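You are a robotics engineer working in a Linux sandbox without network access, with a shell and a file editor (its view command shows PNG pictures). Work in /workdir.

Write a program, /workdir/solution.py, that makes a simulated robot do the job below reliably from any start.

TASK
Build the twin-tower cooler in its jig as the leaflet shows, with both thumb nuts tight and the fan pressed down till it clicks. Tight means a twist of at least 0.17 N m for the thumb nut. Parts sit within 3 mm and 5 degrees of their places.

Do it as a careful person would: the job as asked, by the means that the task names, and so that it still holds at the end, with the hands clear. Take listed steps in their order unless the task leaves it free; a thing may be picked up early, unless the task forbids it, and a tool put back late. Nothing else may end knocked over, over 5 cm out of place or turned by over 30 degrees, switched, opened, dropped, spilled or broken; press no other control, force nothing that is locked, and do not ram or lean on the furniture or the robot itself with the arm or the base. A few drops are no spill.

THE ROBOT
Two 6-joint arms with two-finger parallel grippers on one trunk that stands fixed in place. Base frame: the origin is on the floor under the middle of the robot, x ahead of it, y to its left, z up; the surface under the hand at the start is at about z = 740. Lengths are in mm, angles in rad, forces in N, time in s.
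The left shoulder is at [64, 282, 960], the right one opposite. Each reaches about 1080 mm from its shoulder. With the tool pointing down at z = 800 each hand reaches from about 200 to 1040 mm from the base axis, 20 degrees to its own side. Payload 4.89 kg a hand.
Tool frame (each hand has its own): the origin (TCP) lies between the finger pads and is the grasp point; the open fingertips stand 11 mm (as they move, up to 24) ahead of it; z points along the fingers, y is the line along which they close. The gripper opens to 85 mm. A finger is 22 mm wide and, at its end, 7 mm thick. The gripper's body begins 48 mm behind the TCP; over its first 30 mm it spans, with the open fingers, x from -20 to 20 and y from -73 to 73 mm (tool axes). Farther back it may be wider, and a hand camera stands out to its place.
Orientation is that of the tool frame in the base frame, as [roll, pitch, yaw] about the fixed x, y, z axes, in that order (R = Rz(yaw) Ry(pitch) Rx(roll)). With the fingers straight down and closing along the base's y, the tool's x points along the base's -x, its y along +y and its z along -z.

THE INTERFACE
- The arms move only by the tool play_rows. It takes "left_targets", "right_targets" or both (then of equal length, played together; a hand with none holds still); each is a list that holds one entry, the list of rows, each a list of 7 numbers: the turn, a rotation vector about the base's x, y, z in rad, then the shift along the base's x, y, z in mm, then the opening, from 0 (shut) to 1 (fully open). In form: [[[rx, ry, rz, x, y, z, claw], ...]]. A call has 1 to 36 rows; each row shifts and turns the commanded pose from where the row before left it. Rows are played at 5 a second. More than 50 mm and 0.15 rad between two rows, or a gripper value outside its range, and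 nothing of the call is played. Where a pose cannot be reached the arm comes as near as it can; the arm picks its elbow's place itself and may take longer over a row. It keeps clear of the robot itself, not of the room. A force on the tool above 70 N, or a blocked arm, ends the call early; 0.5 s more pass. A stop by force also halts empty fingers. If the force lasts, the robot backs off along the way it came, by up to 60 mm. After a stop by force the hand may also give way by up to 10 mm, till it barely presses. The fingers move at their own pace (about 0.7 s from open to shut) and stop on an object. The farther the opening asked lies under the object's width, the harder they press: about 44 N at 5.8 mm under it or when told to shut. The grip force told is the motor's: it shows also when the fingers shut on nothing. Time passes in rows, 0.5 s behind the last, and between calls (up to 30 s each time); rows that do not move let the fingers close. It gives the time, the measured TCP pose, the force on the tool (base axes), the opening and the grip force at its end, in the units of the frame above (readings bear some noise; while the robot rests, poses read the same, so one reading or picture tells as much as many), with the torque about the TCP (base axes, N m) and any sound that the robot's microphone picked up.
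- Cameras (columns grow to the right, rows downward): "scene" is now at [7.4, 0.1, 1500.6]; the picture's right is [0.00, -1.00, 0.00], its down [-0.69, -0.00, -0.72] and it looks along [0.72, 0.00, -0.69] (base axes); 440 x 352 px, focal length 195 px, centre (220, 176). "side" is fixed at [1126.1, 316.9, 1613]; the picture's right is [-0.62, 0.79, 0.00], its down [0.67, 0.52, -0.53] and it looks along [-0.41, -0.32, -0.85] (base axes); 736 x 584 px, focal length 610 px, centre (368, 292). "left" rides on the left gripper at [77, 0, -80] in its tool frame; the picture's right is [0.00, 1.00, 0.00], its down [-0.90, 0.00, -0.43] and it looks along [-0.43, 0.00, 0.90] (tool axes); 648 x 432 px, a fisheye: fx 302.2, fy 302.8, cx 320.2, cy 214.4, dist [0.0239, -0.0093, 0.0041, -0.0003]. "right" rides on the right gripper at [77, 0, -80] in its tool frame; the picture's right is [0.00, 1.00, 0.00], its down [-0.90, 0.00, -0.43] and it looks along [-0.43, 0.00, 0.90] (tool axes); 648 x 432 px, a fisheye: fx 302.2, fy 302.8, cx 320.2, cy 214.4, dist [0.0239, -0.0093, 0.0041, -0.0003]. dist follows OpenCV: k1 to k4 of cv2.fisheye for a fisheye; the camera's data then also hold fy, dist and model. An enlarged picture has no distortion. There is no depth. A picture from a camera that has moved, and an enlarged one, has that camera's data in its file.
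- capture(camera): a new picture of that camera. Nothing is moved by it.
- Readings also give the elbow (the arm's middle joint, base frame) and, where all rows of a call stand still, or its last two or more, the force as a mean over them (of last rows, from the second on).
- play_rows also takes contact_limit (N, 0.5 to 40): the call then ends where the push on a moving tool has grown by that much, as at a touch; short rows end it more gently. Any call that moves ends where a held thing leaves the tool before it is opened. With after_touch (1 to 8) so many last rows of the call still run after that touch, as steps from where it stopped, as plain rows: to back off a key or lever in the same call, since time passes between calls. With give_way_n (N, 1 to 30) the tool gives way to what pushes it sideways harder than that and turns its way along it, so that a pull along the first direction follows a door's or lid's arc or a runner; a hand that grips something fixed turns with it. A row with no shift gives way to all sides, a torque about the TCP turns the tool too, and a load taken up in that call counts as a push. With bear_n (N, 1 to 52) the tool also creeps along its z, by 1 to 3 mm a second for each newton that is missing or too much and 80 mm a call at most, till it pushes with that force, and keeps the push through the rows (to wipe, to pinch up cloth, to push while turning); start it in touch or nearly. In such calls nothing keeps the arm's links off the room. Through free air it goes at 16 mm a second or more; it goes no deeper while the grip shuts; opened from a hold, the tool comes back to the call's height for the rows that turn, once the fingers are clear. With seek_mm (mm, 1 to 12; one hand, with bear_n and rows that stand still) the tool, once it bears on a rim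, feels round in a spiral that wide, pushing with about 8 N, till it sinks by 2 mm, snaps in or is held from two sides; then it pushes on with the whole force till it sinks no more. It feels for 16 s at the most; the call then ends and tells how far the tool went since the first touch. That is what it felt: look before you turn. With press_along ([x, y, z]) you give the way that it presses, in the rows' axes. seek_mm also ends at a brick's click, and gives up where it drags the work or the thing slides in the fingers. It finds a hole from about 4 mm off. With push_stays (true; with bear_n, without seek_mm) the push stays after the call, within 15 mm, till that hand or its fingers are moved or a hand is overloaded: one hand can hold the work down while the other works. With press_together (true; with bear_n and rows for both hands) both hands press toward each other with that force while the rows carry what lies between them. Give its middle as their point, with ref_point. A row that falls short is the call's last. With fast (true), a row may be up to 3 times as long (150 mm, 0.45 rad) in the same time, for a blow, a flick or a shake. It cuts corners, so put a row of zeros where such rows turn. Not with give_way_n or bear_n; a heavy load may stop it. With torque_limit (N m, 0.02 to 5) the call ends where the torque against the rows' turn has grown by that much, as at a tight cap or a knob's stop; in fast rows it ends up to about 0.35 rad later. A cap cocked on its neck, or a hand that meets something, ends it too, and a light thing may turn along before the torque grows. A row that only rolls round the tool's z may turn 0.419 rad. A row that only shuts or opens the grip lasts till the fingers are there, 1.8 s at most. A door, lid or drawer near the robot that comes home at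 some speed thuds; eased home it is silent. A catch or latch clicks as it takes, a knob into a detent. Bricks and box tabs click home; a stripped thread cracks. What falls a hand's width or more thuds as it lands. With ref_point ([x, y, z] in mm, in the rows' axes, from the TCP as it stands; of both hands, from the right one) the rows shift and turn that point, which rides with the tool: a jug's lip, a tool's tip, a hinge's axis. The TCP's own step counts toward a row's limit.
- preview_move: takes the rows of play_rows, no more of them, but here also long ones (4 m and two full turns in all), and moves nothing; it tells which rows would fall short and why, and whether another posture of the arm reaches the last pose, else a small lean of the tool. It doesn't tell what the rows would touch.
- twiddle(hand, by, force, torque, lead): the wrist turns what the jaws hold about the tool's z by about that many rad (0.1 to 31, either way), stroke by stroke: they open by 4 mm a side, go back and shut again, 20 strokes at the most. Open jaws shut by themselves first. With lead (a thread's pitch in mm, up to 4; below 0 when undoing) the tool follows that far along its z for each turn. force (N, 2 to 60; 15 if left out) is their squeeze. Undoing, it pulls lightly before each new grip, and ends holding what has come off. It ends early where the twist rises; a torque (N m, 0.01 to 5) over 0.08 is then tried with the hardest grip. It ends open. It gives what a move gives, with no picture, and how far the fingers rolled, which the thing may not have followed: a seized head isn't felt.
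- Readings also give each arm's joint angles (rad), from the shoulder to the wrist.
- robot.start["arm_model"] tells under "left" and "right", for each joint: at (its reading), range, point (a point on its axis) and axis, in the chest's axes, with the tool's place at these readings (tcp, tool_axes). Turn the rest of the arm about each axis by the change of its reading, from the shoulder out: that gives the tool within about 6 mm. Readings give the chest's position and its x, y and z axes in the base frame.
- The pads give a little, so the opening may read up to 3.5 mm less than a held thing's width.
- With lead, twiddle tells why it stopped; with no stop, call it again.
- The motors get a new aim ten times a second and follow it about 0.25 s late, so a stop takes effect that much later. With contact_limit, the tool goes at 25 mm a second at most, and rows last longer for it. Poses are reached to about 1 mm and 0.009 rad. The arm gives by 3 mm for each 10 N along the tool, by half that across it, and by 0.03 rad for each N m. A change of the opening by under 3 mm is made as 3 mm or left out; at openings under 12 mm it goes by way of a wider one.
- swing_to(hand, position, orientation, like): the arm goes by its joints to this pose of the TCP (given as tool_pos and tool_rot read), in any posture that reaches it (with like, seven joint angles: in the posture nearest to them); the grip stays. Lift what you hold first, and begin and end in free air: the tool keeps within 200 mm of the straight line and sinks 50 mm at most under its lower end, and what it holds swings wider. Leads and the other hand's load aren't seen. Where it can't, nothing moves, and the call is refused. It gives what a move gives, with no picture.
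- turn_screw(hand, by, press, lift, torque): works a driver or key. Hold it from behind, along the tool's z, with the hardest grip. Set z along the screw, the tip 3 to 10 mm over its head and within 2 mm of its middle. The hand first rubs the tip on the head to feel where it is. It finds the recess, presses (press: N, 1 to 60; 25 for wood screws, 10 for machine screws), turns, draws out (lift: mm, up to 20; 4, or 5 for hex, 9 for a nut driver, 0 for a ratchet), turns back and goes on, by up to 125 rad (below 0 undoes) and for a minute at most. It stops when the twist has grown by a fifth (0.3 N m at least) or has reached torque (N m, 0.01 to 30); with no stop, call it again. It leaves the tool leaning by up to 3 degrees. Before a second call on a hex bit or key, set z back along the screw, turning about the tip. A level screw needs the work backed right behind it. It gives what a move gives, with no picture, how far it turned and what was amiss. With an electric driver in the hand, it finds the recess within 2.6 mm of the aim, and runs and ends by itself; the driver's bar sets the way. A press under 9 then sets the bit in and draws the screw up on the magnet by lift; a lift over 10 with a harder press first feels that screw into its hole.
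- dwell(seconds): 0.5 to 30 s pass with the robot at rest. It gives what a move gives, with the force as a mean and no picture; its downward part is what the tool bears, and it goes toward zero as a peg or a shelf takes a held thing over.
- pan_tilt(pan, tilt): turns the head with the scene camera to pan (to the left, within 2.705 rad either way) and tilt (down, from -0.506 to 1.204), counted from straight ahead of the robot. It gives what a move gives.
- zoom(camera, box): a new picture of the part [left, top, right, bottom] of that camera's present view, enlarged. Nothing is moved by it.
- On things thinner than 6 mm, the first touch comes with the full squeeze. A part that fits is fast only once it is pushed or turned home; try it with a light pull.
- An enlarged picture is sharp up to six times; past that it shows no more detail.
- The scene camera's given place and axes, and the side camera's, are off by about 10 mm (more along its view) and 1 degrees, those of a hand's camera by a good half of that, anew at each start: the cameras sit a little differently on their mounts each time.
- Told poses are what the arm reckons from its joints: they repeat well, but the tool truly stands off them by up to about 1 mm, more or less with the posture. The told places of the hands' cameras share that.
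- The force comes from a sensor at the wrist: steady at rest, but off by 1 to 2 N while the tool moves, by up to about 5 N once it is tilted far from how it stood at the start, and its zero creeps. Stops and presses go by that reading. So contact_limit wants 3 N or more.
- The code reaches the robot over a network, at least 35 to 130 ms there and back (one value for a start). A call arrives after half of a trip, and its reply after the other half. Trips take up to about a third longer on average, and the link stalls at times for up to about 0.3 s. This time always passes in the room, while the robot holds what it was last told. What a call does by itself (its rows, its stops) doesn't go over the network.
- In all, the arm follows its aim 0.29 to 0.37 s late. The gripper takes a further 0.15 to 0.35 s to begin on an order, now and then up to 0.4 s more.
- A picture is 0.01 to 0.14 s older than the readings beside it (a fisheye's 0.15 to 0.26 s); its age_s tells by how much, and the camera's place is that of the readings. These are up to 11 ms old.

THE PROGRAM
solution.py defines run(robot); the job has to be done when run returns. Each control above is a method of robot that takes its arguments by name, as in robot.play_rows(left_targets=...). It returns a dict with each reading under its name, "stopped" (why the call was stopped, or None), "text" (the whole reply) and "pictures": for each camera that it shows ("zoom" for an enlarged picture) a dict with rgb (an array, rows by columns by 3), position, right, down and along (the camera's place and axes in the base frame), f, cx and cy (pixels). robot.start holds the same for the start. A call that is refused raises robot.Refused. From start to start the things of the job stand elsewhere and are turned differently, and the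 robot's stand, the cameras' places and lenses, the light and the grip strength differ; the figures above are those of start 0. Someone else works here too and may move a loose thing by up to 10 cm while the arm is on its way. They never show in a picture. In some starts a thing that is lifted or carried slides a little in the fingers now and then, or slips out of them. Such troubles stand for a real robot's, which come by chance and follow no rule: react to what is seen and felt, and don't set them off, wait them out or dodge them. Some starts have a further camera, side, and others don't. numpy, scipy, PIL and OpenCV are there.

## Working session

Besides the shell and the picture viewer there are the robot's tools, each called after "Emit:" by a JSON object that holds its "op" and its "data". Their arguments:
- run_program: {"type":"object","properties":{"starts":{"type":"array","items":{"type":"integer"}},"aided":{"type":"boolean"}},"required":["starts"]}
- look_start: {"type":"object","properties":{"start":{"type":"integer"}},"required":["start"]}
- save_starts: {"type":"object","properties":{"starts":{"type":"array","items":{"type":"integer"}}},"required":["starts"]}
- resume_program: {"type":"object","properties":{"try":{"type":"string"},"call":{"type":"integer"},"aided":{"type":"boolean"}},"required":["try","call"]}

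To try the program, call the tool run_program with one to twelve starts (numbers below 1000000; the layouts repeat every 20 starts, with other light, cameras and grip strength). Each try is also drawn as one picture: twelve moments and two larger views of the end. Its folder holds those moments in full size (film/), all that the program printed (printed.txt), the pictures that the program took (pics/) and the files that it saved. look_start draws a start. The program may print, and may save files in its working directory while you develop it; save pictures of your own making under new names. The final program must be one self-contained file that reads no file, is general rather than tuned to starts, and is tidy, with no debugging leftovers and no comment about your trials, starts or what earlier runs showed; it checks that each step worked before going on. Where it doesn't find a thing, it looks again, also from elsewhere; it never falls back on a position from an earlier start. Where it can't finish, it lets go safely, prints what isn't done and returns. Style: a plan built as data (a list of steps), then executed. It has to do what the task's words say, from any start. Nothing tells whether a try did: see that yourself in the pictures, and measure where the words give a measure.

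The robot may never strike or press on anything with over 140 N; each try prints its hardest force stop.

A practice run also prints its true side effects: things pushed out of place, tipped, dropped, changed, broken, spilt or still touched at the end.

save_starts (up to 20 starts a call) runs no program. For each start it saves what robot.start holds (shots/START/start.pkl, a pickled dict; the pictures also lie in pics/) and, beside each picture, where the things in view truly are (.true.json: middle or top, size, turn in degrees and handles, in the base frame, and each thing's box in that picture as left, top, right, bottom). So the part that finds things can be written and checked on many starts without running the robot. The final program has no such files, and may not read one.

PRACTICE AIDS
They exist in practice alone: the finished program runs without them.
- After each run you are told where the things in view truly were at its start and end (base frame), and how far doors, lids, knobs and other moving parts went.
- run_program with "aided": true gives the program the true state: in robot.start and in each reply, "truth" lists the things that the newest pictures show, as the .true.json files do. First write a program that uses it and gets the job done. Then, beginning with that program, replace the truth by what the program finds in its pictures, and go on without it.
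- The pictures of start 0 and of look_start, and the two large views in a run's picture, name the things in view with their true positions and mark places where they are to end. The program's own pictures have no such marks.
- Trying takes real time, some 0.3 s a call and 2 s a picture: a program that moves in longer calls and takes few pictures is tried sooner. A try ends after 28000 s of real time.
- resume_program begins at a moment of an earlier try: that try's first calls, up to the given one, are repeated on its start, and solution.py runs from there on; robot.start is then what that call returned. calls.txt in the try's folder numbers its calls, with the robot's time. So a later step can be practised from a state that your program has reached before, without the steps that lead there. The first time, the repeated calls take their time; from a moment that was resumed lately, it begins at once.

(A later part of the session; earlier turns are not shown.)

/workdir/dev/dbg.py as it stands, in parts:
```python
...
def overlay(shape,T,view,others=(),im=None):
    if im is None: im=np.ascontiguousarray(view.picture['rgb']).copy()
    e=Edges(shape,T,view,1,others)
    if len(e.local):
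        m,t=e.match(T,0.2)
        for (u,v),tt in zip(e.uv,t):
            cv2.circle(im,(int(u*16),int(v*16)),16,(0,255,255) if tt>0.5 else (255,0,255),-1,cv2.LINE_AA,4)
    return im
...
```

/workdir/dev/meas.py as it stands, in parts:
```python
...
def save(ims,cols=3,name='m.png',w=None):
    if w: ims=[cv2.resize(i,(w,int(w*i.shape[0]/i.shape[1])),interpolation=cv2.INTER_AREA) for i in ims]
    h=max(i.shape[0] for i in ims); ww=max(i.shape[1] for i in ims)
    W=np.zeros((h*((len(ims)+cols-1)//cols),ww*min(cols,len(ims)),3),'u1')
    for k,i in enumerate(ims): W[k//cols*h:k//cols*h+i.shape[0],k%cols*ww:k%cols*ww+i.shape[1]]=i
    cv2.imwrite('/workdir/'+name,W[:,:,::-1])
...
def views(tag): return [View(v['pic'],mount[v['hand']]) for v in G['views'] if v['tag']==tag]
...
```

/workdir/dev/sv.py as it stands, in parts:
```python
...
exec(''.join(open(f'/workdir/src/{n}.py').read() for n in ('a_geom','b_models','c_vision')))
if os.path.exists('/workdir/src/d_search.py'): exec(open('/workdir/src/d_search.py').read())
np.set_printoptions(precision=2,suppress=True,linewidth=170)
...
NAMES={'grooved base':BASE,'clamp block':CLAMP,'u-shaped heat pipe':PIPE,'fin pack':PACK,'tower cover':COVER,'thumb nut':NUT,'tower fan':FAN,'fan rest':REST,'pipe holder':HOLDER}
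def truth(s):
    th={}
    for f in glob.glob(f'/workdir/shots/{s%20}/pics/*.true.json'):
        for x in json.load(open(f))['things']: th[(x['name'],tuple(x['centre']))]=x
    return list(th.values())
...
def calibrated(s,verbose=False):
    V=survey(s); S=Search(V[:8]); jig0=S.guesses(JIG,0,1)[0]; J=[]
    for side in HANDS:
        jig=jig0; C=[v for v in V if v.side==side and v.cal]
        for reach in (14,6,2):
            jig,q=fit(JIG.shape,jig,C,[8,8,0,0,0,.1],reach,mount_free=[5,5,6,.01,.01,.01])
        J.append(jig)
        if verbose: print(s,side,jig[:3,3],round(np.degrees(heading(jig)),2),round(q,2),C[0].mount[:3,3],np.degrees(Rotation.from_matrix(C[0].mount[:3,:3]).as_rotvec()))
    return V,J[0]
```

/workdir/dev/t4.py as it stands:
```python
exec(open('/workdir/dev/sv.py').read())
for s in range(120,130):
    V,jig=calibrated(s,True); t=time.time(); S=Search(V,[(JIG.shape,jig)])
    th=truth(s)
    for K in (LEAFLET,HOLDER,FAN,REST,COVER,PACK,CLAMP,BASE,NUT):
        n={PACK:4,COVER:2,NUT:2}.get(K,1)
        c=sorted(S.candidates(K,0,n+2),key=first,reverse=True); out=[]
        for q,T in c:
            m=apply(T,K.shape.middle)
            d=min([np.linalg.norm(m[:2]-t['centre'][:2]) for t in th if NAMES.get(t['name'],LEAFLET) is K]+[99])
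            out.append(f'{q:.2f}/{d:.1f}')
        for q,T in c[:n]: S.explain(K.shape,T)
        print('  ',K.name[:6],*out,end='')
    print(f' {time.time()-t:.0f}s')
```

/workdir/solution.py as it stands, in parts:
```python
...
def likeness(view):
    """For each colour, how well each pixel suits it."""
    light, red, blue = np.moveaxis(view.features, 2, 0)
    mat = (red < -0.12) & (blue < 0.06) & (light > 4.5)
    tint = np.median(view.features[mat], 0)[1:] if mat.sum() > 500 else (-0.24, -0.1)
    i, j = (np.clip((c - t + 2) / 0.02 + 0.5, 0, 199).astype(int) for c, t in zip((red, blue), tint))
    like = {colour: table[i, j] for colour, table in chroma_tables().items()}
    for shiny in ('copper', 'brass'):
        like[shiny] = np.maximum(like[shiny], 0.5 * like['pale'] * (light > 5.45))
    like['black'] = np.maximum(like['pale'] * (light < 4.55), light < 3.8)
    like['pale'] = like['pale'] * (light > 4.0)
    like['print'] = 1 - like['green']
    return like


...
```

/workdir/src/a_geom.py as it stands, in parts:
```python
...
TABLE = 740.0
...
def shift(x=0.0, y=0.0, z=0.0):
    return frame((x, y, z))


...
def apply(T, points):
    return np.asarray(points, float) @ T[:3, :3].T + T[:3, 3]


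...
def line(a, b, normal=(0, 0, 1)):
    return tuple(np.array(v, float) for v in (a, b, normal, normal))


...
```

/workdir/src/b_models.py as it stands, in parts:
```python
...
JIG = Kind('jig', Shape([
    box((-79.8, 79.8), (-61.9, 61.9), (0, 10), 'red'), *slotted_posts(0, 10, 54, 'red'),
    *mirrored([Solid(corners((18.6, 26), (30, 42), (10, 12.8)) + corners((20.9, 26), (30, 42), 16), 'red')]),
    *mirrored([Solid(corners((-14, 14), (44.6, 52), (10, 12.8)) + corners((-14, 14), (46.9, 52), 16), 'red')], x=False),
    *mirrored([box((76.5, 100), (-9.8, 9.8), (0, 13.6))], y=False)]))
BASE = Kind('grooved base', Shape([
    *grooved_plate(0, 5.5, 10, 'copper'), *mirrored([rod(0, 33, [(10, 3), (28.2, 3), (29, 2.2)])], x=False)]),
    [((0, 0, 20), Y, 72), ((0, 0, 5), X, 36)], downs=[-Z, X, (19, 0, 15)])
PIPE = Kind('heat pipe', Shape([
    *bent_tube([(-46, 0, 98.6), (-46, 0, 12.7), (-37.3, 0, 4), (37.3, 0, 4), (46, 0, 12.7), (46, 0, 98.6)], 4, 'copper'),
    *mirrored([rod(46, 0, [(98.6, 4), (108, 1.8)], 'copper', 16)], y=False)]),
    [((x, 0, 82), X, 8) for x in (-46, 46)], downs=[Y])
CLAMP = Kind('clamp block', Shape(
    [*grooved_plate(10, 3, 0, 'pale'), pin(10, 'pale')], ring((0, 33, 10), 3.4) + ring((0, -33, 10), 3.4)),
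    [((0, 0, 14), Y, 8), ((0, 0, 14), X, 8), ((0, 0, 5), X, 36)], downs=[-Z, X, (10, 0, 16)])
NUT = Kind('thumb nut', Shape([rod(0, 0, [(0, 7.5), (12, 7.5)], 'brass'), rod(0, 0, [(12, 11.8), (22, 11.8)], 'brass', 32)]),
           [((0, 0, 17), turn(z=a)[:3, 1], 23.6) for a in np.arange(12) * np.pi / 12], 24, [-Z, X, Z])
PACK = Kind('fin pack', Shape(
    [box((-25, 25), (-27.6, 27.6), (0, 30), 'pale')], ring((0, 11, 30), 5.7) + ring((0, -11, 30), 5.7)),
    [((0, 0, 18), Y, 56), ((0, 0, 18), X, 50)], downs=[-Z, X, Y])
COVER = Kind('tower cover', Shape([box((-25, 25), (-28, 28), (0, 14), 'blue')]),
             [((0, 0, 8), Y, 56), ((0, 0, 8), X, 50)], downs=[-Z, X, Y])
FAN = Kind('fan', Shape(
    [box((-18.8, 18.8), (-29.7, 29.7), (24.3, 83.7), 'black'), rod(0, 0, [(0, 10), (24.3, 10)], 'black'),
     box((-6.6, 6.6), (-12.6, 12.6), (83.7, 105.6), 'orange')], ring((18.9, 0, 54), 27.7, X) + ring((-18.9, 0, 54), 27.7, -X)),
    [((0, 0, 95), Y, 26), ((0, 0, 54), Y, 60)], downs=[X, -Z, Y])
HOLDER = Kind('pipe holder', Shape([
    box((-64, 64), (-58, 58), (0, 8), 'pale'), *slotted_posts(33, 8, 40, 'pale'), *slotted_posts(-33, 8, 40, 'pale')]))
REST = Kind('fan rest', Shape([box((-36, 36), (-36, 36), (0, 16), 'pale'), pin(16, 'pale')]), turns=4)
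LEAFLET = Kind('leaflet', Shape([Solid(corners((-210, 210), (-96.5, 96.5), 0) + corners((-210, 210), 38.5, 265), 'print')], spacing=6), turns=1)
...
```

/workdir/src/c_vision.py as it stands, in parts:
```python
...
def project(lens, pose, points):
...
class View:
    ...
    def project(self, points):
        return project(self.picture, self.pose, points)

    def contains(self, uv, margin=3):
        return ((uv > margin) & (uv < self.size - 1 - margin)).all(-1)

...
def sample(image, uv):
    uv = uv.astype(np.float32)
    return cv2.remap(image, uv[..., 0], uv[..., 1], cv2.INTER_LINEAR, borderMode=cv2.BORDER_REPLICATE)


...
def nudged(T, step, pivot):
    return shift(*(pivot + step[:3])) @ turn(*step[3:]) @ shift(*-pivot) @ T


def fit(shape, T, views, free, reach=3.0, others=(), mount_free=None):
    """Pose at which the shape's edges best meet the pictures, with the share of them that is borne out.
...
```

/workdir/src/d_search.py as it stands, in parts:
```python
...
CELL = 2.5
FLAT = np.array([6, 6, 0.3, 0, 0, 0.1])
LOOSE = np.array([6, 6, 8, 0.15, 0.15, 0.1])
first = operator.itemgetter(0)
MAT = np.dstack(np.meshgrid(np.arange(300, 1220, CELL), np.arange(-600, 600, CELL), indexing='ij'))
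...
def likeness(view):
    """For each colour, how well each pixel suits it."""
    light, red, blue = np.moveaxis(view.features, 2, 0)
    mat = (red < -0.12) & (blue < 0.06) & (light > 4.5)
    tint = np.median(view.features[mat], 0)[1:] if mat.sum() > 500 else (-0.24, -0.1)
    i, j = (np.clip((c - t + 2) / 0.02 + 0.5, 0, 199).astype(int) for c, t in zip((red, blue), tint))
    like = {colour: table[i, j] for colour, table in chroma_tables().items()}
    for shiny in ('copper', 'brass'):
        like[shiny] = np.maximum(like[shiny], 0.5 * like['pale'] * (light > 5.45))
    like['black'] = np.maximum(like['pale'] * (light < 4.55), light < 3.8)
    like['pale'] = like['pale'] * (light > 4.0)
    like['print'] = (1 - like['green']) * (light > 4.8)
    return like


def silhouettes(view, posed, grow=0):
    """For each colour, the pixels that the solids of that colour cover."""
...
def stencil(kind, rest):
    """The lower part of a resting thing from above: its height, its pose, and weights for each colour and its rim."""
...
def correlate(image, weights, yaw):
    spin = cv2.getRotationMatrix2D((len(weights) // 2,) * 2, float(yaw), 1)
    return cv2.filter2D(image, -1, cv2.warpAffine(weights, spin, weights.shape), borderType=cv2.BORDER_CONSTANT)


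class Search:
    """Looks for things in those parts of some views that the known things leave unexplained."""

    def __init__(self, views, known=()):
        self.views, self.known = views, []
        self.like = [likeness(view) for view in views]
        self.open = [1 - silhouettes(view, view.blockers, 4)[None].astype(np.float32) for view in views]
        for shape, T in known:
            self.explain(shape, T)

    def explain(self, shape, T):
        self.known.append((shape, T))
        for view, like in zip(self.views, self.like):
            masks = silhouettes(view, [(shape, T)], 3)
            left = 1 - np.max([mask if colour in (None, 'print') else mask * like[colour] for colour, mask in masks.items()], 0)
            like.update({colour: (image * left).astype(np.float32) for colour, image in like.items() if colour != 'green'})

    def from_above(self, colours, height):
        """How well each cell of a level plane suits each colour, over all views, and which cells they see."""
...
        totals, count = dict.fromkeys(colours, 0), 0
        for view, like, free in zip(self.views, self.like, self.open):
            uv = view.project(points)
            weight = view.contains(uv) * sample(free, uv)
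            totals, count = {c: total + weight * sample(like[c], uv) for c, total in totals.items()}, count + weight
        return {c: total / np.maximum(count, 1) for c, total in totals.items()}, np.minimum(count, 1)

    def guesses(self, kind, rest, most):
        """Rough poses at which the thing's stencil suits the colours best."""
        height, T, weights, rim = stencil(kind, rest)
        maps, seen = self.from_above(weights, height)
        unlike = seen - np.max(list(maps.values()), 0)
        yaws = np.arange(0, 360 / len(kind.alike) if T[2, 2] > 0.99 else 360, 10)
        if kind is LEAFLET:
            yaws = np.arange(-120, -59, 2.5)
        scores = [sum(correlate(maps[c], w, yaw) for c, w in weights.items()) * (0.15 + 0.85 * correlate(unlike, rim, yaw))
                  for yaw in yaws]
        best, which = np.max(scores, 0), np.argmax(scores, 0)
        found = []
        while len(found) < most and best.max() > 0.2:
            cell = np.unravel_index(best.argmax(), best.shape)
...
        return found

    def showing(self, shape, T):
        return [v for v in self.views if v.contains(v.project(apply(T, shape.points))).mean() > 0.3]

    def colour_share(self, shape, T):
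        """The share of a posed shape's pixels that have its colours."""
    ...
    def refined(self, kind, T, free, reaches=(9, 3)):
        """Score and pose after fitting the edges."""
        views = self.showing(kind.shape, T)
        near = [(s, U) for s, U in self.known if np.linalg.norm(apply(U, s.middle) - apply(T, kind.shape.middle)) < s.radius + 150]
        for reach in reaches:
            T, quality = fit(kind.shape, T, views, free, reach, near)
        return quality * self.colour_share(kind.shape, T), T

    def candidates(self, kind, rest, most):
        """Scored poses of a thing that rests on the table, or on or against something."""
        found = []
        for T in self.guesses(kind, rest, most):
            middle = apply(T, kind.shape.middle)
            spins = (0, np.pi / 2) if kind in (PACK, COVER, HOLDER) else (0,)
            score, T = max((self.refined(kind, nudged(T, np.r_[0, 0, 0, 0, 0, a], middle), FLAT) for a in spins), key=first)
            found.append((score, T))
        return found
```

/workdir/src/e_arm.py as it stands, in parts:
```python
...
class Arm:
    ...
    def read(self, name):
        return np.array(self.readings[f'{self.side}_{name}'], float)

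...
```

```bash
cd /workdir && python - <<'E'
s=open('dev/sv.py').read()
s=s.replace("C=[v for v in V if v.side==side and v.cal]","C=[v for v in V if v.side==side]")
s=s.replace("for reach in (14,6,2):","for reach in (14,6,6,2):")
open('dev/sv.py','w').write(s)
E
python - <<'E'
exec(open('/workdir/dev/sv.py').read())
for s in range(120,130): calibrated(s,True)
E
```

```text
120 left [829.99  50.51 740.  ] 89.96 0.76 [ 3.61  4.83 -1.15] [0.39 0.01 0.05]
120 right [830.64  49.22 740.  ] 90.01 0.76 [ 3.05  3.86 -4.17] [-0.57  0.34  0.16]
121 left [679.15 149.76 740.  ] 90.03 0.72 [ 0.77  3.71 -3.46] [-0.47 -0.2  -0.07]
121 right [679.1  148.98 740.  ] 89.95 0.74 [ 4.62 -3.79 11.87] [-0.11  0.12 -0.73]
122 left [680.64 150.85 740.  ] 90.11 0.73 [ 3.94 -0.83  6.38] [-0.38  0.03  0.03]
122 right [680.35 149.23 740.  ] 89.92 0.77 [ 1.62 -1.39  9.63] [ 0.81 -0.04  0.19]
123 left [779.79 100.44 740.  ] 90.06 0.75 [-5.59 -4.42  0.24] [-0.11 -0.53 -0.18]
123 right [779.96 100.03 740.  ] 89.97 0.79 [ 3.24  2.12 -6.11] [ 0.29 -0.09 -0.69]
124 left [830.07   0.04 740.  ] 90.0 0.8 [0.27 2.26 7.76] [ 0.25 -0.02  0.55]
124 right [829.87   1.71 740.  ] 90.02 0.79 [ 0.18 -2.52 12.87] [-0.1   0.14 -0.05]
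125 left [779.85 150.69 740.  ] 89.98 0.78 [ 6.35 -1.84  2.05] [-0.55  0.4  -0.6 ]
125 right [780.5  151.09 740.  ] 89.99 0.75 [-0.5  -0.39  4.59] [ 0.47 -0.1   0.17]
126 left [780.11   0.06 740.  ] 89.97 0.77 [-2.69  6.08 -1.17] [0.22 0.16 0.14]
126 right [779.38   0.3  740.  ] 90.04 0.79 [-7.38 -1.01  5.58] [-0.39  0.29  0.2 ]
127 left [630.24 100.52 740.  ] 90.03 0.76 [ 6.37 -3.73  7.01] [ 0.07 -0.03 -0.05]
127 right [631.01  99.84 740.  ] 89.91 0.76 [  5.97  -0.4  -11.96] [0.03 0.42 0.52]
128 left [730.27   0.45 740.  ] 89.93 0.76 [-1.39  2.82 12.37] [-0.35  0.55 -0.15]
128 right [731.35   0.37 740.  ] 90.11 0.78 [ 0.14  4.7  11.38] [ 0.03 -0.41  0.62]
129 left [730.42  -1.22 740.  ] 89.87 0.76 [-1.28  0.57 -0.93] [ 0.23 -0.04  0.75]
129 right [729.77  -0.96 740.  ] 90.02 0.76 [ 1.53 -2.58 11.97] [-0.39 -0.38 -0.23]
```

```bash
cd /workdir && sed -i 's/mount_free=\[5,5,6,/mount_free=[5,5,9,/' dev/sv.py && sed -i 's/calibrated(s,True)/calibrated(s)/; s/th=truth(s)$/th=truth(s); print(s,end="")/' dev/t4.py && python dev/t4.py
```

```text
120   leafle 0.06/99.0 0.05/99.0 0.04/99.0   pipe h 0.55/0.9 0.28/19.3 0.10/99.0   fan 0.29/4.3 0.22/99.0 0.13/99.0   fan re 0.20/99.0 0.15/99.0 0.10/99.0   tower  0.78/0.7 0.75/0.6 0.33/12.5 0.20/17.6   fin pa 0.56/1.0 0.56/0.8 0.54/0.5 0.33/99.0 0.30/99.0 0.15/99.0   clamp  0.53/1.3 0.19/99.0 0.07/26.5   groove 0.52/0.5 0.32/22.1 0.06/21.3   thumb  0.73/1.2 0.69/0.7 0.20/99.0 0.18/99.0 10s
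121   leafle 0.13/99.0 0.12/99.0 0.06/99.0   pipe h 0.52/1.2 0.18/99.0 0.15/99.0   fan 0.30/2.2 0.12/99.0 0.10/19.8   fan re 0.71/1.4 0.16/99.0 0.15/99.0   tower  0.79/1.9 0.76/1.0 0.76/1.0 0.31/14.7   fin pa 0.64/1.2 0.61/1.0 0.59/1.1 0.54/1.4 0.22/99.0 0.21/99.0   clamp  0.69/1.0 0.32/99.0 0.26/99.0   groove 0.72/1.5 0.38/28.9 0.28/29.5   thumb  0.75/1.0 0.67/1.3 0.36/99.0 0.33/99.0 10s
122   leafle 0.17/17.0 0.12/99.0 0.11/99.0   pipe h 0.52/1.7 0.17/99.0 0.17/99.0   fan 0.39/5.7 0.25/21.1 0.24/14.2   fan re 0.16/99.0 0.13/99.0 0.09/99.0   tower  0.77/0.7 0.74/0.5 0.26/10.4 0.15/22.5   fin pa 0.56/1.2 0.53/1.4 0.49/0.9 0.23/99.0 0.20/99.0 0.18/99.0   clamp  0.34/99.0 0.27/99.0 0.24/99.0   groove 0.57/0.9 0.36/21.6 0.16/21.9   thumb  0.67/0.5 0.59/1.5 0.37/99.0 0.31/99.0 11s
123   leafle 0.55/99.0 0.18/99.0 0.17/99.0   pipe h 0.52/0.9 0.18/21.3 0.13/21.1   fan 0.60/0.4 0.23/9.1 0.11/99.0   fan re 0.68/0.6 0.23/99.0 0.18/99.0   tower  0.78/0.3 0.76/0.3 0.76/0.3 0.29/13.4   fin pa 0.65/0.2 0.64/0.5 0.61/0.5 0.55/0.5 0.28/99.0 0.20/99.0   clamp  0.66/0.4 0.31/23.5 0.21/26.0   groove 0.63/1.0 0.34/22.6 0.18/21.9   thumb  0.75/0.9 0.63/0.8 0.18/99.0 0.17/99.0 13s
124   leafle 0.16/99.0 0.12/99.0 0.06/99.0   pipe h 0.55/0.8 0.21/15.7 0.09/99.0   fan 0.25/2.6 0.18/99.0 0.15/99.0   fan re 0.62/0.5 0.24/99.0 0.15/99.0   tower  0.80/1.8 0.79/1.8 0.37/10.5 0.31/14.1   fin pa 0.69/2.1 0.59/0.8 0.56/1.8 0.48/1.8 0.33/99.0 0.13/99.0   clamp  0.70/1.5 0.32/99.0 0.12/28.9   groove 0.59/1.4 0.27/23.3 0.11/27.4   thumb  0.64/1.1 0.61/1.4 0.21/99.0 0.19/99.0 11s
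125   leafle 0.47/99.0 0.09/99.0 0.03/99.0   pipe h 0.44/1.4 0.26/18.3 0.08/24.0   fan 0.55/1.2 0.14/99.0 0.14/30.1   fan re 0.66/1.1 0.16/99.0 0.11/99.0   tower  0.80/1.0 0.73/0.9 0.72/0.9 0.33/11.2   fin pa 0.53/1.3 0.53/1.9 0.50/0.8 0.47/1.0 0.30/99.0 0.28/10.9   clamp  0.71/0.9 0.32/23.9 0.31/22.0   groove 0.57/0.5 0.30/21.4 0.21/22.4   thumb  0.75/0.9 0.71/0.8 0.38/99.0 0.37/99.0 12s
126   leafle 0.42/99.0 0.18/99.0 0.18/99.0   pipe h 0.53/0.2 0.20/19.9 0.20/20.1   fan 0.28/3.8 0.16/22.2 0.11/99.0   fan re 0.61/0.3 0.12/99.0 0.12/99.0   tower  0.80/1.3 0.78/0.5 0.75/0.4 0.17/30.5   fin pa 0.62/1.3 0.61/1.0 0.55/0.7 0.51/0.9 0.30/99.0 0.25/99.0   clamp  0.70/0.5 0.32/23.3 0.31/22.7   groove 0.63/0.4 0.38/22.3 0.17/21.6   thumb  0.75/0.3 0.69/0.8 0.21/99.0 0.17/99.0 11s
127   leafle 0.12/99.0 0.12/28.5 0.11/99.0   pipe h 0.53/0.9 0.17/99.0 0.12/99.0   fan 0.57/1.6 0.20/16.6 0.10/99.0   fan re 0.70/0.7 0.16/99.0 0.13/99.0   tower  0.80/0.9 0.74/1.0 0.74/1.0 0.16/99.0   fin pa 0.63/1.1 0.57/1.5 0.56/0.6 0.51/0.9 0.25/10.0 0.13/99.0   clamp  0.77/1.2 0.34/22.2 0.16/99.0   groove 0.58/0.5 0.33/22.6 0.28/21.6   thumb  0.71/0.9 0.70/0.4 0.29/99.0 0.22/99.0 12s
128   leafle 0.21/99.0 0.14/99.0 0.02/99.0   pipe h 0.51/1.2 0.20/15.8 0.11/99.0   fan 0.46/2.4 0.15/20.2 0.12/22.1   fan re 0.67/1.2 0.19/99.0 0.12/99.0   tower  0.83/1.8 0.82/2.1 0.43/5.5 0.40/6.7   fin pa 0.65/1.7 0.62/2.0 0.56/1.2 0.54/1.2 0.25/99.0 0.15/99.0   clamp  0.62/1.4 0.42/99.0 0.31/23.0   groove 0.60/1.6 0.28/21.3 0.27/22.4   thumb  0.81/1.3 0.76/1.9 0.18/99.0 0.16/99.0 11s
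129   leafle 0.51/99.0 0.28/99.0 0.03/99.0   pipe h 0.53/1.3 0.18/26.2 0.17/22.0   fan 0.38/2.5 0.18/19.7 0.15/23.9   fan re 0.69/1.4 0.19/99.0 0.11/99.0   tower  0.79/1.0 0.79/0.3 0.48/4.0 0.30/15.0   fin pa 0.62/0.5 0.59/1.2 0.29/99.0 0.26/99.0 0.25/99.0 0.13/99.0   clamp  0.67/0.6 0.32/22.9 0.26/21.7   groove 0.56/0.8 0.32/22.1 0.13/21.9   thumb  0.77/0.9 0.73/0.9 0.16/99.0 0.15/99.0 12s
```

```bash
cd /workdir && cat > dev/t5.py <<'E'
exec(open('/workdir/dev/sv.py').read())
ims=[]
for s,K in ((129,PACK),(122,PACK),(120,PACK),(121,LEAFLET),(127,LEAFLET),(120,LEAFLET)):
    V,jig=calibrated(s); S=Search(V,[(JIG.shape,jig)])
    h=stencil(K,0)[0]; m,seen=S.from_above([K.colours[0],'green'],h)
    im=(np.dstack([m[K.colours[0]],0.5*m['green']+m[K.colours[0]],1-seen]).clip(0,1)*255).astype('u1')
    for k,T in enumerate(S.guesses(K,0,6)):
        p=apply(T,[[0,0,0],[0,-96,0]] if K is LEAFLET else [[0,0,0],[0,-27,0]])[:,:2]; p=((p-MAT[0,0])/CELL)[:,::-1].astype(int)
        cv2.line(im,tuple(p[0]),tuple(p[1]),(255,0,0),2); cv2.putText(im,str(k),tuple(p[0]),0,.5,(255,0,255),2)
    ims.append(im)
save(ims,3)
E
python dev/t5.py
```

```text
(no output)
```

View /workdir/m.png

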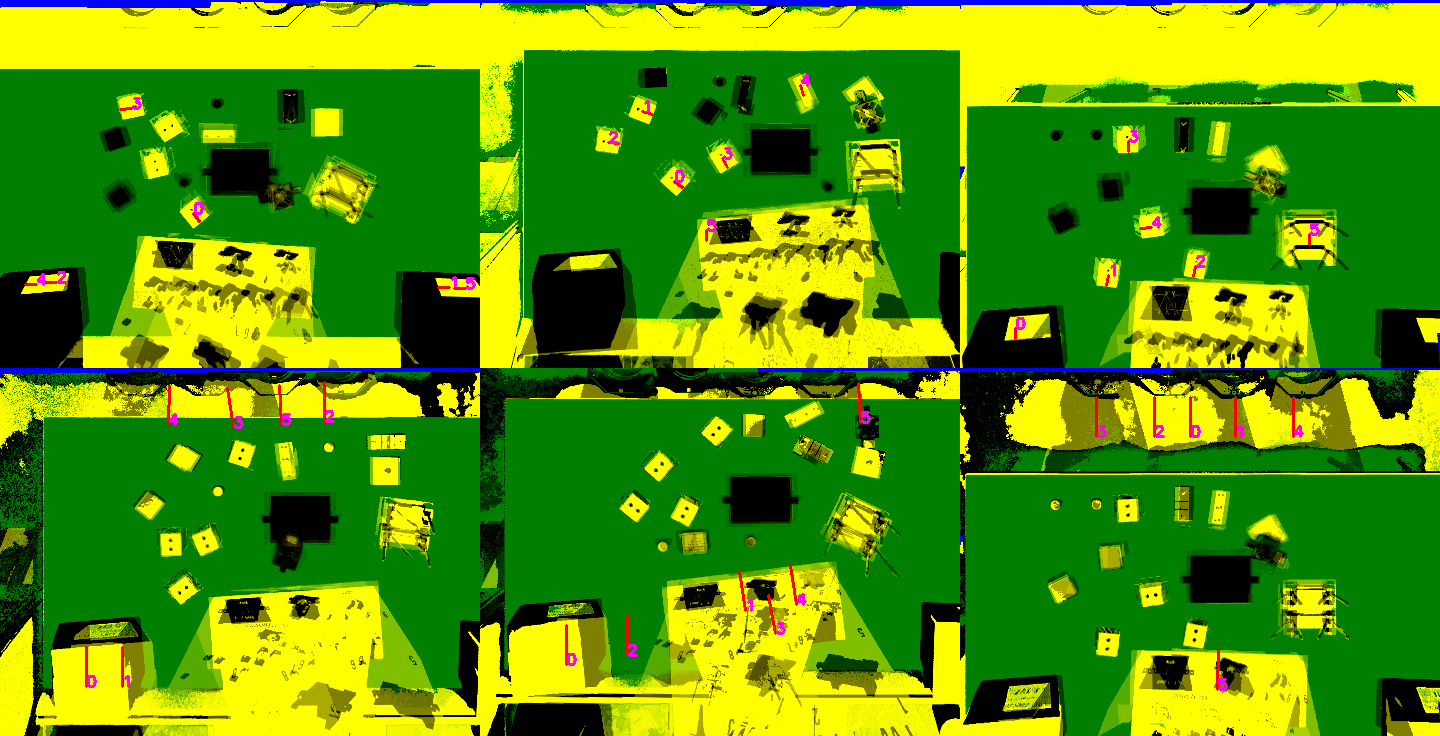

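```bash
cd /workdir && python - <<'E'
s=open('/workdir/src/d_search.py').read()
s=s.replace("like['print'] = (1 - like['green']) * (light > 4.8)","like['print'] = 1 - like['green']")
old=s[s.index("class Search:"):s.index("        yaws = np.arange(0, 360")]
new='''class Search:
    """Looks for things on the mat, in those parts of some views that the known things leave unexplained."""

    def __init__(self, views, known=()):
        self.views, self.known = views, []
        self.like = [likeness(view) for view in views]
        self.open = [1 - silhouettes(view, view.blockers, 4)[None].astype(np.float32) for view in views]
        self.bare = cv2.morphologyEx((self.from_above(['green'], 0)[0]['green'] > 0.6).astype(np.uint8), cv2.MORPH_OPEN, np.ones((5, 5)))
        patches = cv2.findContours(self.bare, cv2.RETR_EXTERNAL, cv2.CHAIN_APPROX_SIMPLE)[0]
        self.mat = np.zeros_like(self.bare)
        if patches:
            cv2.fillConvexPoly(self.mat, cv2.convexHull(max(patches, key=cv2.contourArea)), 1)
        for shape, T in known:
            self.explain(shape, T)

    def explain(self, shape, T):
        """Take a thing as known: its pixels count as mat from now on."""
        self.known.append((shape, T))
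        for view, like in zip(self.views, self.like):
            masks = silhouettes(view, [(shape, T)], 3)
            taken = np.max([mask if colour in (None, 'print') else mask * like[colour] for colour, mask in masks.items()], 0)
            like.update({c: np.float32(np.maximum(image, taken) if c == 'green' else image * (1 - taken)) for c, image in like.items()})

    def from_above(self, colours, height):
        """How well each cell of a level plane suits each colour in the mean, and the mat at best, over all views."""
        points = np.dstack([MAT, np.full(MAT.shape[:2], TABLE + height)])
        totals, count, empty = dict.fromkeys(colours, 0), 0, 0
        for view, like, free in zip(self.views, self.like, self.open):
            uv = view.project(points)
            weight = view.contains(uv) * sample(free, uv)
            totals, count = {c: total + weight * sample(like[c], uv) for c, total in totals.items()}, count + weight
            empty = np.maximum(empty, weight * sample(like['green'], uv))
        return {c: total / np.maximum(count, 1) for c, total in totals.items()}, empty

    def guesses(self, kind, rest, most):
        """Rough poses at which the thing's stencil suits the colours best."""
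        height, T, weights, rim = stencil(kind, rest)
        maps, empty = self.from_above(weights, height)
'''
s=s.replace(old,new)
s=s.replace("correlate(unlike, rim, yaw)","correlate(empty, rim, yaw)").replace("np.max(scores, 0), np","np.max(scores, 0) * self.mat, np")
s=s.replace("a], middle), FLAT) for","a], middle), FLAT, (20, 6) if kind is LEAFLET else (9, 3)) for")
open('/workdir/src/d_search.py','w').write(s)
E
python dev/t4.py
```

```text
120   leafle 0.69/99.0 0.38/99.0 0.36/99.0   pipe h 0.55/0.9 0.29/19.6 0.10/23.5   fan 0.29/4.3 0.21/25.5 0.15/15.2   fan re 0.22/99.0 0.20/99.0 0.15/99.0   tower  0.78/0.7 0.75/0.6 0.39/10.6 0.33/12.3   fin pa 0.64/0.9 0.56/1.0 0.54/0.5 0.17/99.0 0.15/99.0 0.13/99.0   clamp  0.16/99.0 0.16/99.0 0.14/99.0   groove 0.51/0.7 0.23/30.6 0.06/21.3   thumb  0.73/1.2 0.69/0.7 0.23/99.0 0.19/99.0 13s
121   leafle 0.55/99.0 0.31/99.0 0.21/99.0   pipe h 0.52/1.2 0.19/19.8 0.17/20.8   fan 0.30/2.2 0.11/19.9 0.10/19.8   fan re 0.71/1.4 0.16/99.0 0.15/99.0   tower  0.79/1.9 0.76/1.0 0.31/14.7 0.28/15.9   fin pa 0.64/1.2 0.61/1.0 0.59/1.1 0.54/1.4 0.20/99.0 0.18/99.0   clamp  0.69/1.0 0.35/24.0 0.18/26.7   groove 0.72/1.5 0.38/28.9 0.28/29.5   thumb  0.75/1.0 0.68/1.3 0.34/99.0 0.30/99.0 12s
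122   leafle 0.50/2.0 0.30/81.0 0.10/99.0   pipe h 0.52/1.7 0.22/23.8 0.21/22.0   fan 0.39/5.7 0.24/13.4 0.23/23.8   fan re 0.16/99.0 0.11/99.0 0.10/99.0   tower  0.77/0.7 0.74/0.5 0.30/10.0 0.26/10.4   fin pa 0.56/1.2 0.53/1.4 0.49/0.9 0.23/99.0 0.20/99.0 0.18/99.0   clamp  0.13/99.0 0.10/99.0 0.10/99.0   groove 0.57/0.9 0.36/21.7 0.16/21.9   thumb  0.67/0.5 0.59/1.5 0.37/99.0 0.31/99.0 12s
123   leafle 0.62/99.0 0.37/99.0 0.33/99.0   pipe h 0.52/0.9 0.21/22.5 0.13/21.2   fan 0.60/0.4 0.23/8.7 0.11/28.1   fan re 0.68/0.6 0.29/99.0 0.19/99.0   tower  0.78/0.3 0.76/0.3 0.29/13.4 0.27/16.9   fin pa 0.65/0.2 0.64/0.5 0.61/0.5 0.55/0.5 0.15/99.0 0.10/99.0   clamp  0.66/0.4 0.31/23.4 0.21/26.0   groove 0.63/1.0 0.34/22.6 0.18/21.9   thumb  0.75/0.9 0.63/0.8 0.30/99.0 0.28/99.0 13s
124   leafle 0.64/99.0 0.25/99.0 0.15/99.0   pipe h 0.55/0.8 0.23/29.5 0.22/14.7   fan 0.25/2.7 0.12/18.1 0.07/28.3   fan re 0.63/0.5 0.24/99.0 0.15/99.0   tower  0.80/1.8 0.79/1.8 0.35/12.0 0.31/14.1   fin pa 0.69/2.1 0.59/0.8 0.56/1.8 0.48/1.8 0.13/99.0 0.12/99.0   clamp  0.70/1.5 0.30/24.5 0.12/29.0   groove 0.59/1.4 0.27/23.3 0.11/27.4   thumb  0.64/1.1 0.61/1.4 0.31/99.0 0.18/99.0 12s
125   leafle 0.57/99.0 0.38/99.0 0.32/99.0   pipe h 0.44/1.4 0.21/22.2 0.20/28.4   fan 0.55/1.2 0.18/19.7 0.07/99.0   fan re 0.66/1.1 0.16/99.0 0.11/99.0   tower  0.80/1.0 0.73/0.9 0.20/21.1 0.18/19.8   fin pa 0.53/1.3 0.53/1.9 0.50/0.8 0.47/1.0 0.14/99.0 0.13/99.0   clamp  0.71/0.9 0.32/23.8 0.31/22.0   groove 0.57/0.5 0.30/21.4 0.21/22.4   thumb  0.75/0.9 0.70/0.8 0.29/99.0 0.16/99.0 12s
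126   leafle 0.70/99.0 0.36/99.0 0.31/99.0   pipe h 0.53/0.2 0.26/26.7 0.20/20.0   fan 0.28/3.8 0.18/15.5 0.04/28.5   fan re 0.61/0.3 0.12/99.0 0.12/99.0   tower  0.80/1.3 0.78/0.5 0.54/3.9 0.37/10.8   fin pa 0.62/1.3 0.61/1.0 0.55/0.7 0.51/0.9 0.15/99.0 0.10/99.0   clamp  0.70/0.5 0.32/23.3 0.31/22.7   groove 0.63/0.4 0.38/22.2 0.20/15.1   thumb  0.75/0.3 0.69/0.8 0.24/99.0 0.23/99.0 12s
127   leafle 0.50/1.3 0.27/84.6 0.07/99.0   pipe h 0.53/0.9 0.18/23.4 0.12/99.0   fan 0.57/1.6 0.11/99.0 0.09/99.0   fan re 0.70/0.7 0.20/99.0 0.16/99.0   tower  0.80/0.9 0.74/1.0 0.30/14.1 0.19/20.5   fin pa 0.63/1.1 0.57/1.5 0.56/0.6 0.51/0.9 0.20/99.0 0.12/99.0   clamp  0.77/1.2 0.33/99.0 0.31/99.0   groove 0.58/0.5 0.33/22.6 0.28/21.6   thumb  0.71/0.9 0.70/0.4 0.39/99.0 0.24/99.0 10s
128   leafle 0.63/99.0 0.29/99.0 0.13/99.0   pipe h 0.51/1.2 0.23/30.7 0.18/19.7   fan 0.46/2.4 0.14/19.7 0.12/22.2   fan re 0.67/1.2 0.19/99.0 0.17/99.0   tower  0.83/1.8 0.82/2.1 0.44/5.5 0.26/14.8   fin pa 0.65/1.7 0.62/2.0 0.56/1.2 0.54/1.2 0.14/99.0 0.10/99.0   clamp  0.62/1.4 0.31/23.0 0.16/23.1   groove 0.60/1.6 0.28/21.3 0.28/22.4   thumb  0.81/1.3 0.76/1.9 0.22/99.0 0.21/99.0 13s
129   leafle 0.54/99.0 0.31/99.0 0.23/99.0   pipe h 0.53/1.3 0.21/26.7 0.20/21.8   fan 0.38/2.5 0.18/19.9 0.16/20.8   fan re 0.69/1.4 0.19/99.0 0.14/99.0   tower  0.79/1.0 0.79/0.3 0.30/15.0 0.29/9.5   fin pa 0.62/0.5 0.59/1.2 0.59/0.6 0.54/0.6 0.19/99.0 0.12/99.0   clamp  0.67/0.6 0.32/22.9 0.26/21.7   groove 0.56/0.8 0.32/22.1 0.13/21.9   thumb  0.77/0.9 0.73/0.9 0.26/99.0 0.25/99.0 13s
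```

```bash
cd /workdir && sed -n '/def guesses/,$p' src/d_search.py && cat > dev/t6.py <<'E'
exec(open('/workdir/dev/sv.py').read())
ims=[]
for s in range(120,130):
    V,jig=calibrated(s); S=Search(V,[(JIG.shape,jig)]); t=time.time()
    tr=[x for x in truth(s) if x['name']=='tower fan'][0]
    T=S.guesses(FAN,0,1)[0]; out=[]
    for dz in (0,8,16,26):
        q,U=S.refined(FAN,shift(z=dz)@T,LOOSE,(12,6,3)); out.append((q,U))
    q,U=max(out,key=first); m=apply(U,FAN.shape.middle)
    print(s,[round(float(o[0]),2) for o in out],m-tr['centre'],round(np.degrees(np.arccos(abs(U[2,0]))),1),tr.get('tilt'),f'{time.time()-t:.1f}s')
    v=max(S.showing(FAN.shape,U),key=lambda v:-np.linalg.norm(v.project(m)-324)); im=overlay(FAN.shape,U,v,k=2); c=(v.project(m)*2).astype(int).clip(170,1296-170)
    ims.append(im[c[1]-170:c[1]+170,c[0]-170:c[0]+170])
save(ims,5)
E
python dev/t6.py
```

```text
    def guesses(self, kind, rest, most):
        """Rough poses at which the thing's stencil suits the colours best."""
        height, T, weights, rim = stencil(kind, rest)
        maps, empty = self.from_above(weights, height)
        yaws = np.arange(0, 360 / len(kind.alike) if T[2, 2] > 0.99 else 360, 10)
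        if kind is LEAFLET:
            yaws = np.arange(-120, -59, 2.5)
        scores = [sum(correlate(maps[c], w, yaw) for c, w in weights.items()) * (0.15 + 0.85 * correlate(empty, rim, yaw))
                  for yaw in yaws]
        best, which = np.max(scores, 0) * self.mat, np.argmax(scores, 0)
        found = []
        while len(found) < most and best.max() > 0.2:
            cell = np.unravel_index(best.argmax(), best.shape)
            found.append(shift(*MAT[cell], TABLE) @ turn(z=np.radians(yaws[which[cell]])) @ T)
            best[np.linalg.norm(MAT - MAT[cell], axis=2) < max(22, kind.shape.radius / 3)] = 0
        return found

    def showing(self, shape, T):
        return [v for v in self.views if v.contains(v.project(apply(T, shape.points))).mean() > 0.3]

    def colour_share(self, shape, T):
        """The share of a posed shape's pixels that have its colours."""
        suited, count = 0, 1
        for view, like, free in zip(self.views, self.like, self.open):
            masks = {c: mask * free for c, mask in silhouettes(view, [(shape, T)]).items() if c}
            suited += np.max([mask * like[c] for c, mask in masks.items()], 0).sum()
            count += np.max(list(masks.values()), 0).sum()
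        return suited / count

    def refined(self, kind, T, free, reaches=(9, 3)):
        """Score and pose after fitting the edges."""
        views = self.showing(kind.shape, T)
        near = [(s, U) for s, U in self.known if np.linalg.norm(apply(U, s.middle) - apply(T, kind.shape.middle)) < s.radius + 150]
        for reach in reaches:
            T, quality = fit(kind.shape, T, views, free, reach, near)
        return quality * self.colour_share(kind.shape, T), T

    def candidates(self, kind, rest, most):
        """Scored poses of a thing that rests on the table, or on or against something."""
        found = []
        for T in self.guesses(kind, rest, most):
            middle = apply(T, kind.shape.middle)
            spins = (0, np.pi / 2) if kind in (PACK, COVER, HOLDER) else (0,)
            score, T = max((self.refined(kind, nudged(T, np.r_[0, 0, 0, 0, 0, a], middle), FLAT, (20, 6) if kind is LEAFLET else (9, 3)) for a in spins), key=first)
            found.append((score, T))
        return found
120 [0.46, 0.46, 0.46, 0.46] [-0.14  0.53  0.35] 0.6 90 2.9s
121 [0.49, 0.49, 0.49, 0.5] [-0.29  0.03 -0.58] 15.9 74 3.3s
122 [0.55, 0.55, 0.55, 0.55] [ 0.55  0.47 -0.43] 0.5 90 1.8s
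123 [0.63, 0.63, 0.63, 0.63] [ 0.32  0.41 -0.63] 0.6 90 2.9s
124 [0.47, 0.47, 0.47, 0.47] [ 0.56  0.2  -0.05] 15.6 82 2.0s
125 [0.54, 0.55, 0.55, 0.55] [ 0.43  1.21 -0.54] 0.2 90 1.6s
126 [0.56, 0.56, 0.56, 0.3] [-0.15  0.85 -0.51] 20.3 90 2.0s
127 [0.63, 0.63, 0.63, 0.65] [-0.08  0.65 -1.16] 3.9 87 1.4s
128 [0.68, 0.68, 0.68, 0.68] [ 0.97  0.62 -1.2 ] 12.4 97 1.6s
129 [0.55, 0.55, 0.55, 0.55] [ 0.12 -1.29  0.31] 11.7 78 2.7s
```

View /workdir/m.png

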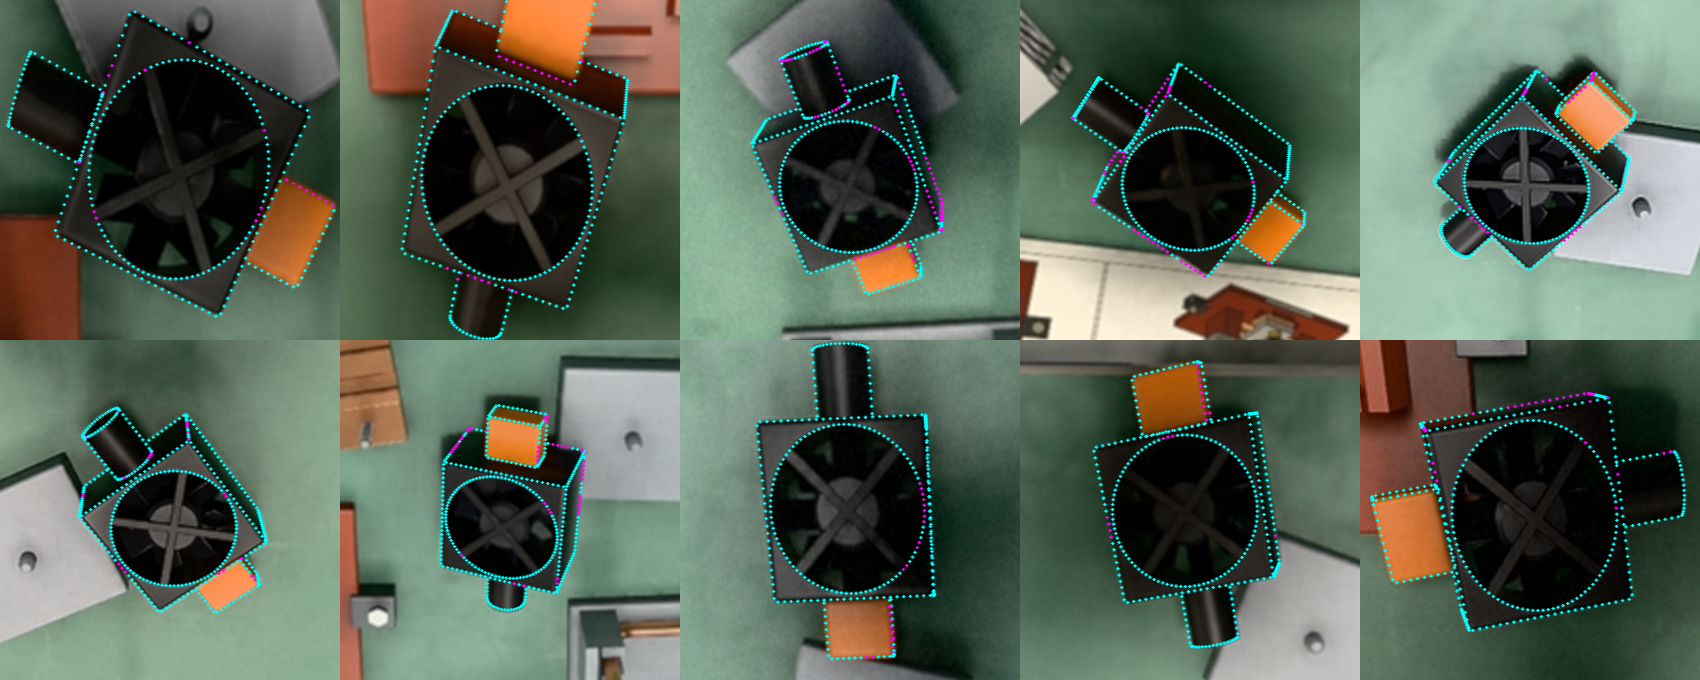

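```bash
cd /workdir && python - <<'E'
s=open('/workdir/src/d_search.py').read()
old=s[s.index("    def colour_share("):]
new='''    def colour_share(self, shape, T):
        """The share of a posed shape's pixels that have its colours; a part of them may be hidden."""
        suited, shown, whole = 0, 0, 1
        for view, like, free, taken in zip(self.views, self.like, self.open, self.taken):
            masks = {c: mask * free for c, mask in silhouettes(view, [(shape, T)]).items() if c}
            covered = np.max(list(masks.values()), 0)
            suited += np.max([mask * like[c] for c, mask in masks.items()], 0).sum()
            shown, whole = shown + (covered * (1 - taken)).sum(), whole + covered.sum()
        return suited / max(shown, 0.6 * whole)

    def refined(self, kind, T, free):
        """How well the edges are borne out, and the pose, after fitting them."""
        views = self.showing(kind.shape, T)
        near = [(s, U) for s, U in self.known if np.linalg.norm(apply(U, s.middle) - apply(T, kind.shape.middle)) < s.radius + 150]
        for reach in (np.clip(kind.shape.radius / 4, 9, 20), 6, 3) if kind.shape.radius > 50 or free[3] else (9, 3):
            T, quality = fit(kind.shape, T, views, free, reach, near)
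        return quality, T

    def candidates(self, kind, count, hints, thorough):
        """Fitted poses: at the hints and in the usual rest, or, if thorough, in any rest and also on top of things."""
        found = [self.refined(kind, T, LOOSE if thorough else SNUG) for T in hints]
        for rest in range(len(kind.rests) if thorough else 1):
            for T in self.guesses(kind, rest, count + 2):
                spun = [nudged(T, np.r_[0, 0, 0, 0, 0, a], apply(T, kind.shape.middle)) for a in (0, np.pi / 2)]
                flat = max((self.refined(kind, U, FLAT) for U in spun[:1 + (kind in (PACK, COVER, HOLDER))]), key=first)
                found.append(flat)
                if kind.pinches and (thorough or kind is FAN):
                    loose = max((self.refined(kind, shift(z=up) @ flat[1], LOOSE) for up in (8, 30)[:1 + thorough]), key=first)
                    found.append((loose[0] - 0.03, loose[1]))
        return found

    def find(self, kind, count, hints=(), thorough=False):
        """Poses of up to so many things of a kind, which then count as known."""
        candidates, found = self.candidates(kind, count, hints, thorough) if count > 0 else [], []
        while candidates and len(found) < count:
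            score, T = max(((quality * self.colour_share(kind.shape, T), T) for quality, T in candidates), key=first)
            if score < (0.33 if thorough else 0.42):
                break
            found.append(T)
            self.explain(kind.shape, T)
        return found
'''
s=s.replace(old,new)
s=s.replace("LOOSE = np","SNUG = np.array([1.5, 1.5, 0.5, 0.02, 0.02, 0.02])\nLOOSE = np")
s=s.replace("""        self.bare = cv2.morphologyEx((self.from_above(['green'], 0)[0]['green'] > 0.6).astype(np.uint8), cv2.MORPH_OPEN, np.ones((5, 5)))
        patches = cv2.findContours(self.bare, cv2.RETR_EXTERNAL, cv2.CHAIN_APPROX_SIMPLE)[0]
        self.mat = np.zeros_like(self.bare)
""","""        self.taken = [np.zeros_like(free) for free in self.open]
        self.mat = np.zeros(MAT.shape[:2], np.uint8)
        patches = cv2.findContours(self.bare(), cv2.RETR_EXTERNAL, cv2.CHAIN_APPROX_SIMPLE)[0]
""")
s=s.replace("""        for view, like in zip(self.views, self.like):
            masks = silhouettes(view, [(shape, T)], 3)
""","""        for view, like, before in zip(self.views, self.like, self.taken):
            masks = silhouettes(view, [(shape, T)], 3)
""").replace("""for c, image in like.items()})
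""","""for c, image in like.items()})
            np.maximum(before, taken, out=before)

    def bare(self):
        \"\"\"The cells of the table that show the mat or a known thing.\"\"\"
        green = self.from_above(['green'], 0)[0]['green'] > 0.6
        return cv2.morphologyEx(green.astype(np.uint8), cv2.MORPH_OPEN, np.ones((5, 5)))
""")
open('/workdir/src/d_search.py','w').write(s)
E
cat > dev/t4.py <<'E'
exec(open('/workdir/dev/sv.py').read())
for s in map(int,sys.argv[1:]):
    V,jig=calibrated(s); t=time.time(); S=Search(V,[(JIG.shape,jig)])
    th=truth(s); print(s,end=''); H=[]
    for K in (LEAFLET,HOLDER,PIPE,FAN,REST,COVER,PACK,CLAMP,BASE,NUT):
        n={PACK:4,COVER:2,NUT:2,PIPE:2}.get(K,1)
        ex=S.explain; sc=[]
        S.explain=lambda sh,T:(sc.append((S.refined(K,T,SNUG*.1)[0],S.colour_share(sh,T))),ex(sh,T))
        c=S.find(K,n,[h@shift(0,y,8) for h in H for y in (-44,-22,22,44)] if K is PIPE else ()); out=[]; S.explain=ex
        if K is HOLDER: H=c
        for T,(q,cs) in zip(c,sc):
            m=apply(T,K.shape.middle)
            d=min([np.linalg.norm(m[:2]-t['centre'][:2]) for t in th if NAMES.get(t['name'],LEAFLET) is K]+[99])
            out.append(f'{q*cs:.2f}'+(f'/{d:.0f}' if d>2.5 and K is not LEAFLET else ''))
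        print('  ',K.name[-5:],*out,*['MISS']*(n-len(c)),end='')
    print(f' {time.time()-t:.0f}s')
E
python dev/t4.py $(seq 120 129); cat dev/run2.py | cut -c1-220
```

```text
def run(robot):
    lens = pickle.load(open('/workdir/shots/19/start.pkl', 'rb'))['pictures']
    robot.start = dict(robot.start); robot.start['pictures'] = lens
    R = dict(robot.start); L = Arm(robot, R, 'left'); L.opening = 33
    def nut():
        r = robot.zoom(camera='left', box=[220, 280, 420, 432])
        log([(t['centre'], t['yaw']) for t in r['truth'] if 'nut' in t['name'] or 'clamp' in t['name']])
    home = shift(713.2, 150.2, 813.6-9) @ turn(z=np.radians(114)) @ DOWN
    L.feel(home)
    for tq in (0.2, 0.26, 0.35):
        r = L.call('twiddle', hand='left', by=0.8, lead=1.0, torque=tq); nut()
        L.opening = 33; L.go(home)
    L.grip(0)
    for k in range(3): L.play([L.row((0, 0, -0.15)), L.row(), L.row()]); 
    nut()
    for k in range(12):
        L.play([L.row((0, 0, 0.03)), L.row(), L.row()]); nut()
    L.grip(33)bash:  3212 Killed                     python dev/t4.py $(seq 120 129)
```

```bash
cd /workdir && free -m; cat /sys/fs/cgroup/memory.max 2>/dev/null; /usr/bin/time -v python dev/t4.py 120 2>&1 | grep -E "Maximum res|leaf|aflet"; grep -n "stroke\|0.415" runs/01[0-2]*/solution.py | cut -c1-240 | tail -12
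```

```text
               total        used        free      shared  buff/cache   available
Mem:            3984         245        3840          13          45        3738
Swap:              0           0           0
runs/011_start19/solution.py:637:            L.opening = 17; rows += [L.row()] + [L.row((0, 0, -0.415))] * 2 + [L.row()]
runs/011_start19/solution.py:638:            L.opening = 33; rows += [L.row()] + [L.row((0, 0, 0.415))] * 2 + [L.row()]
```

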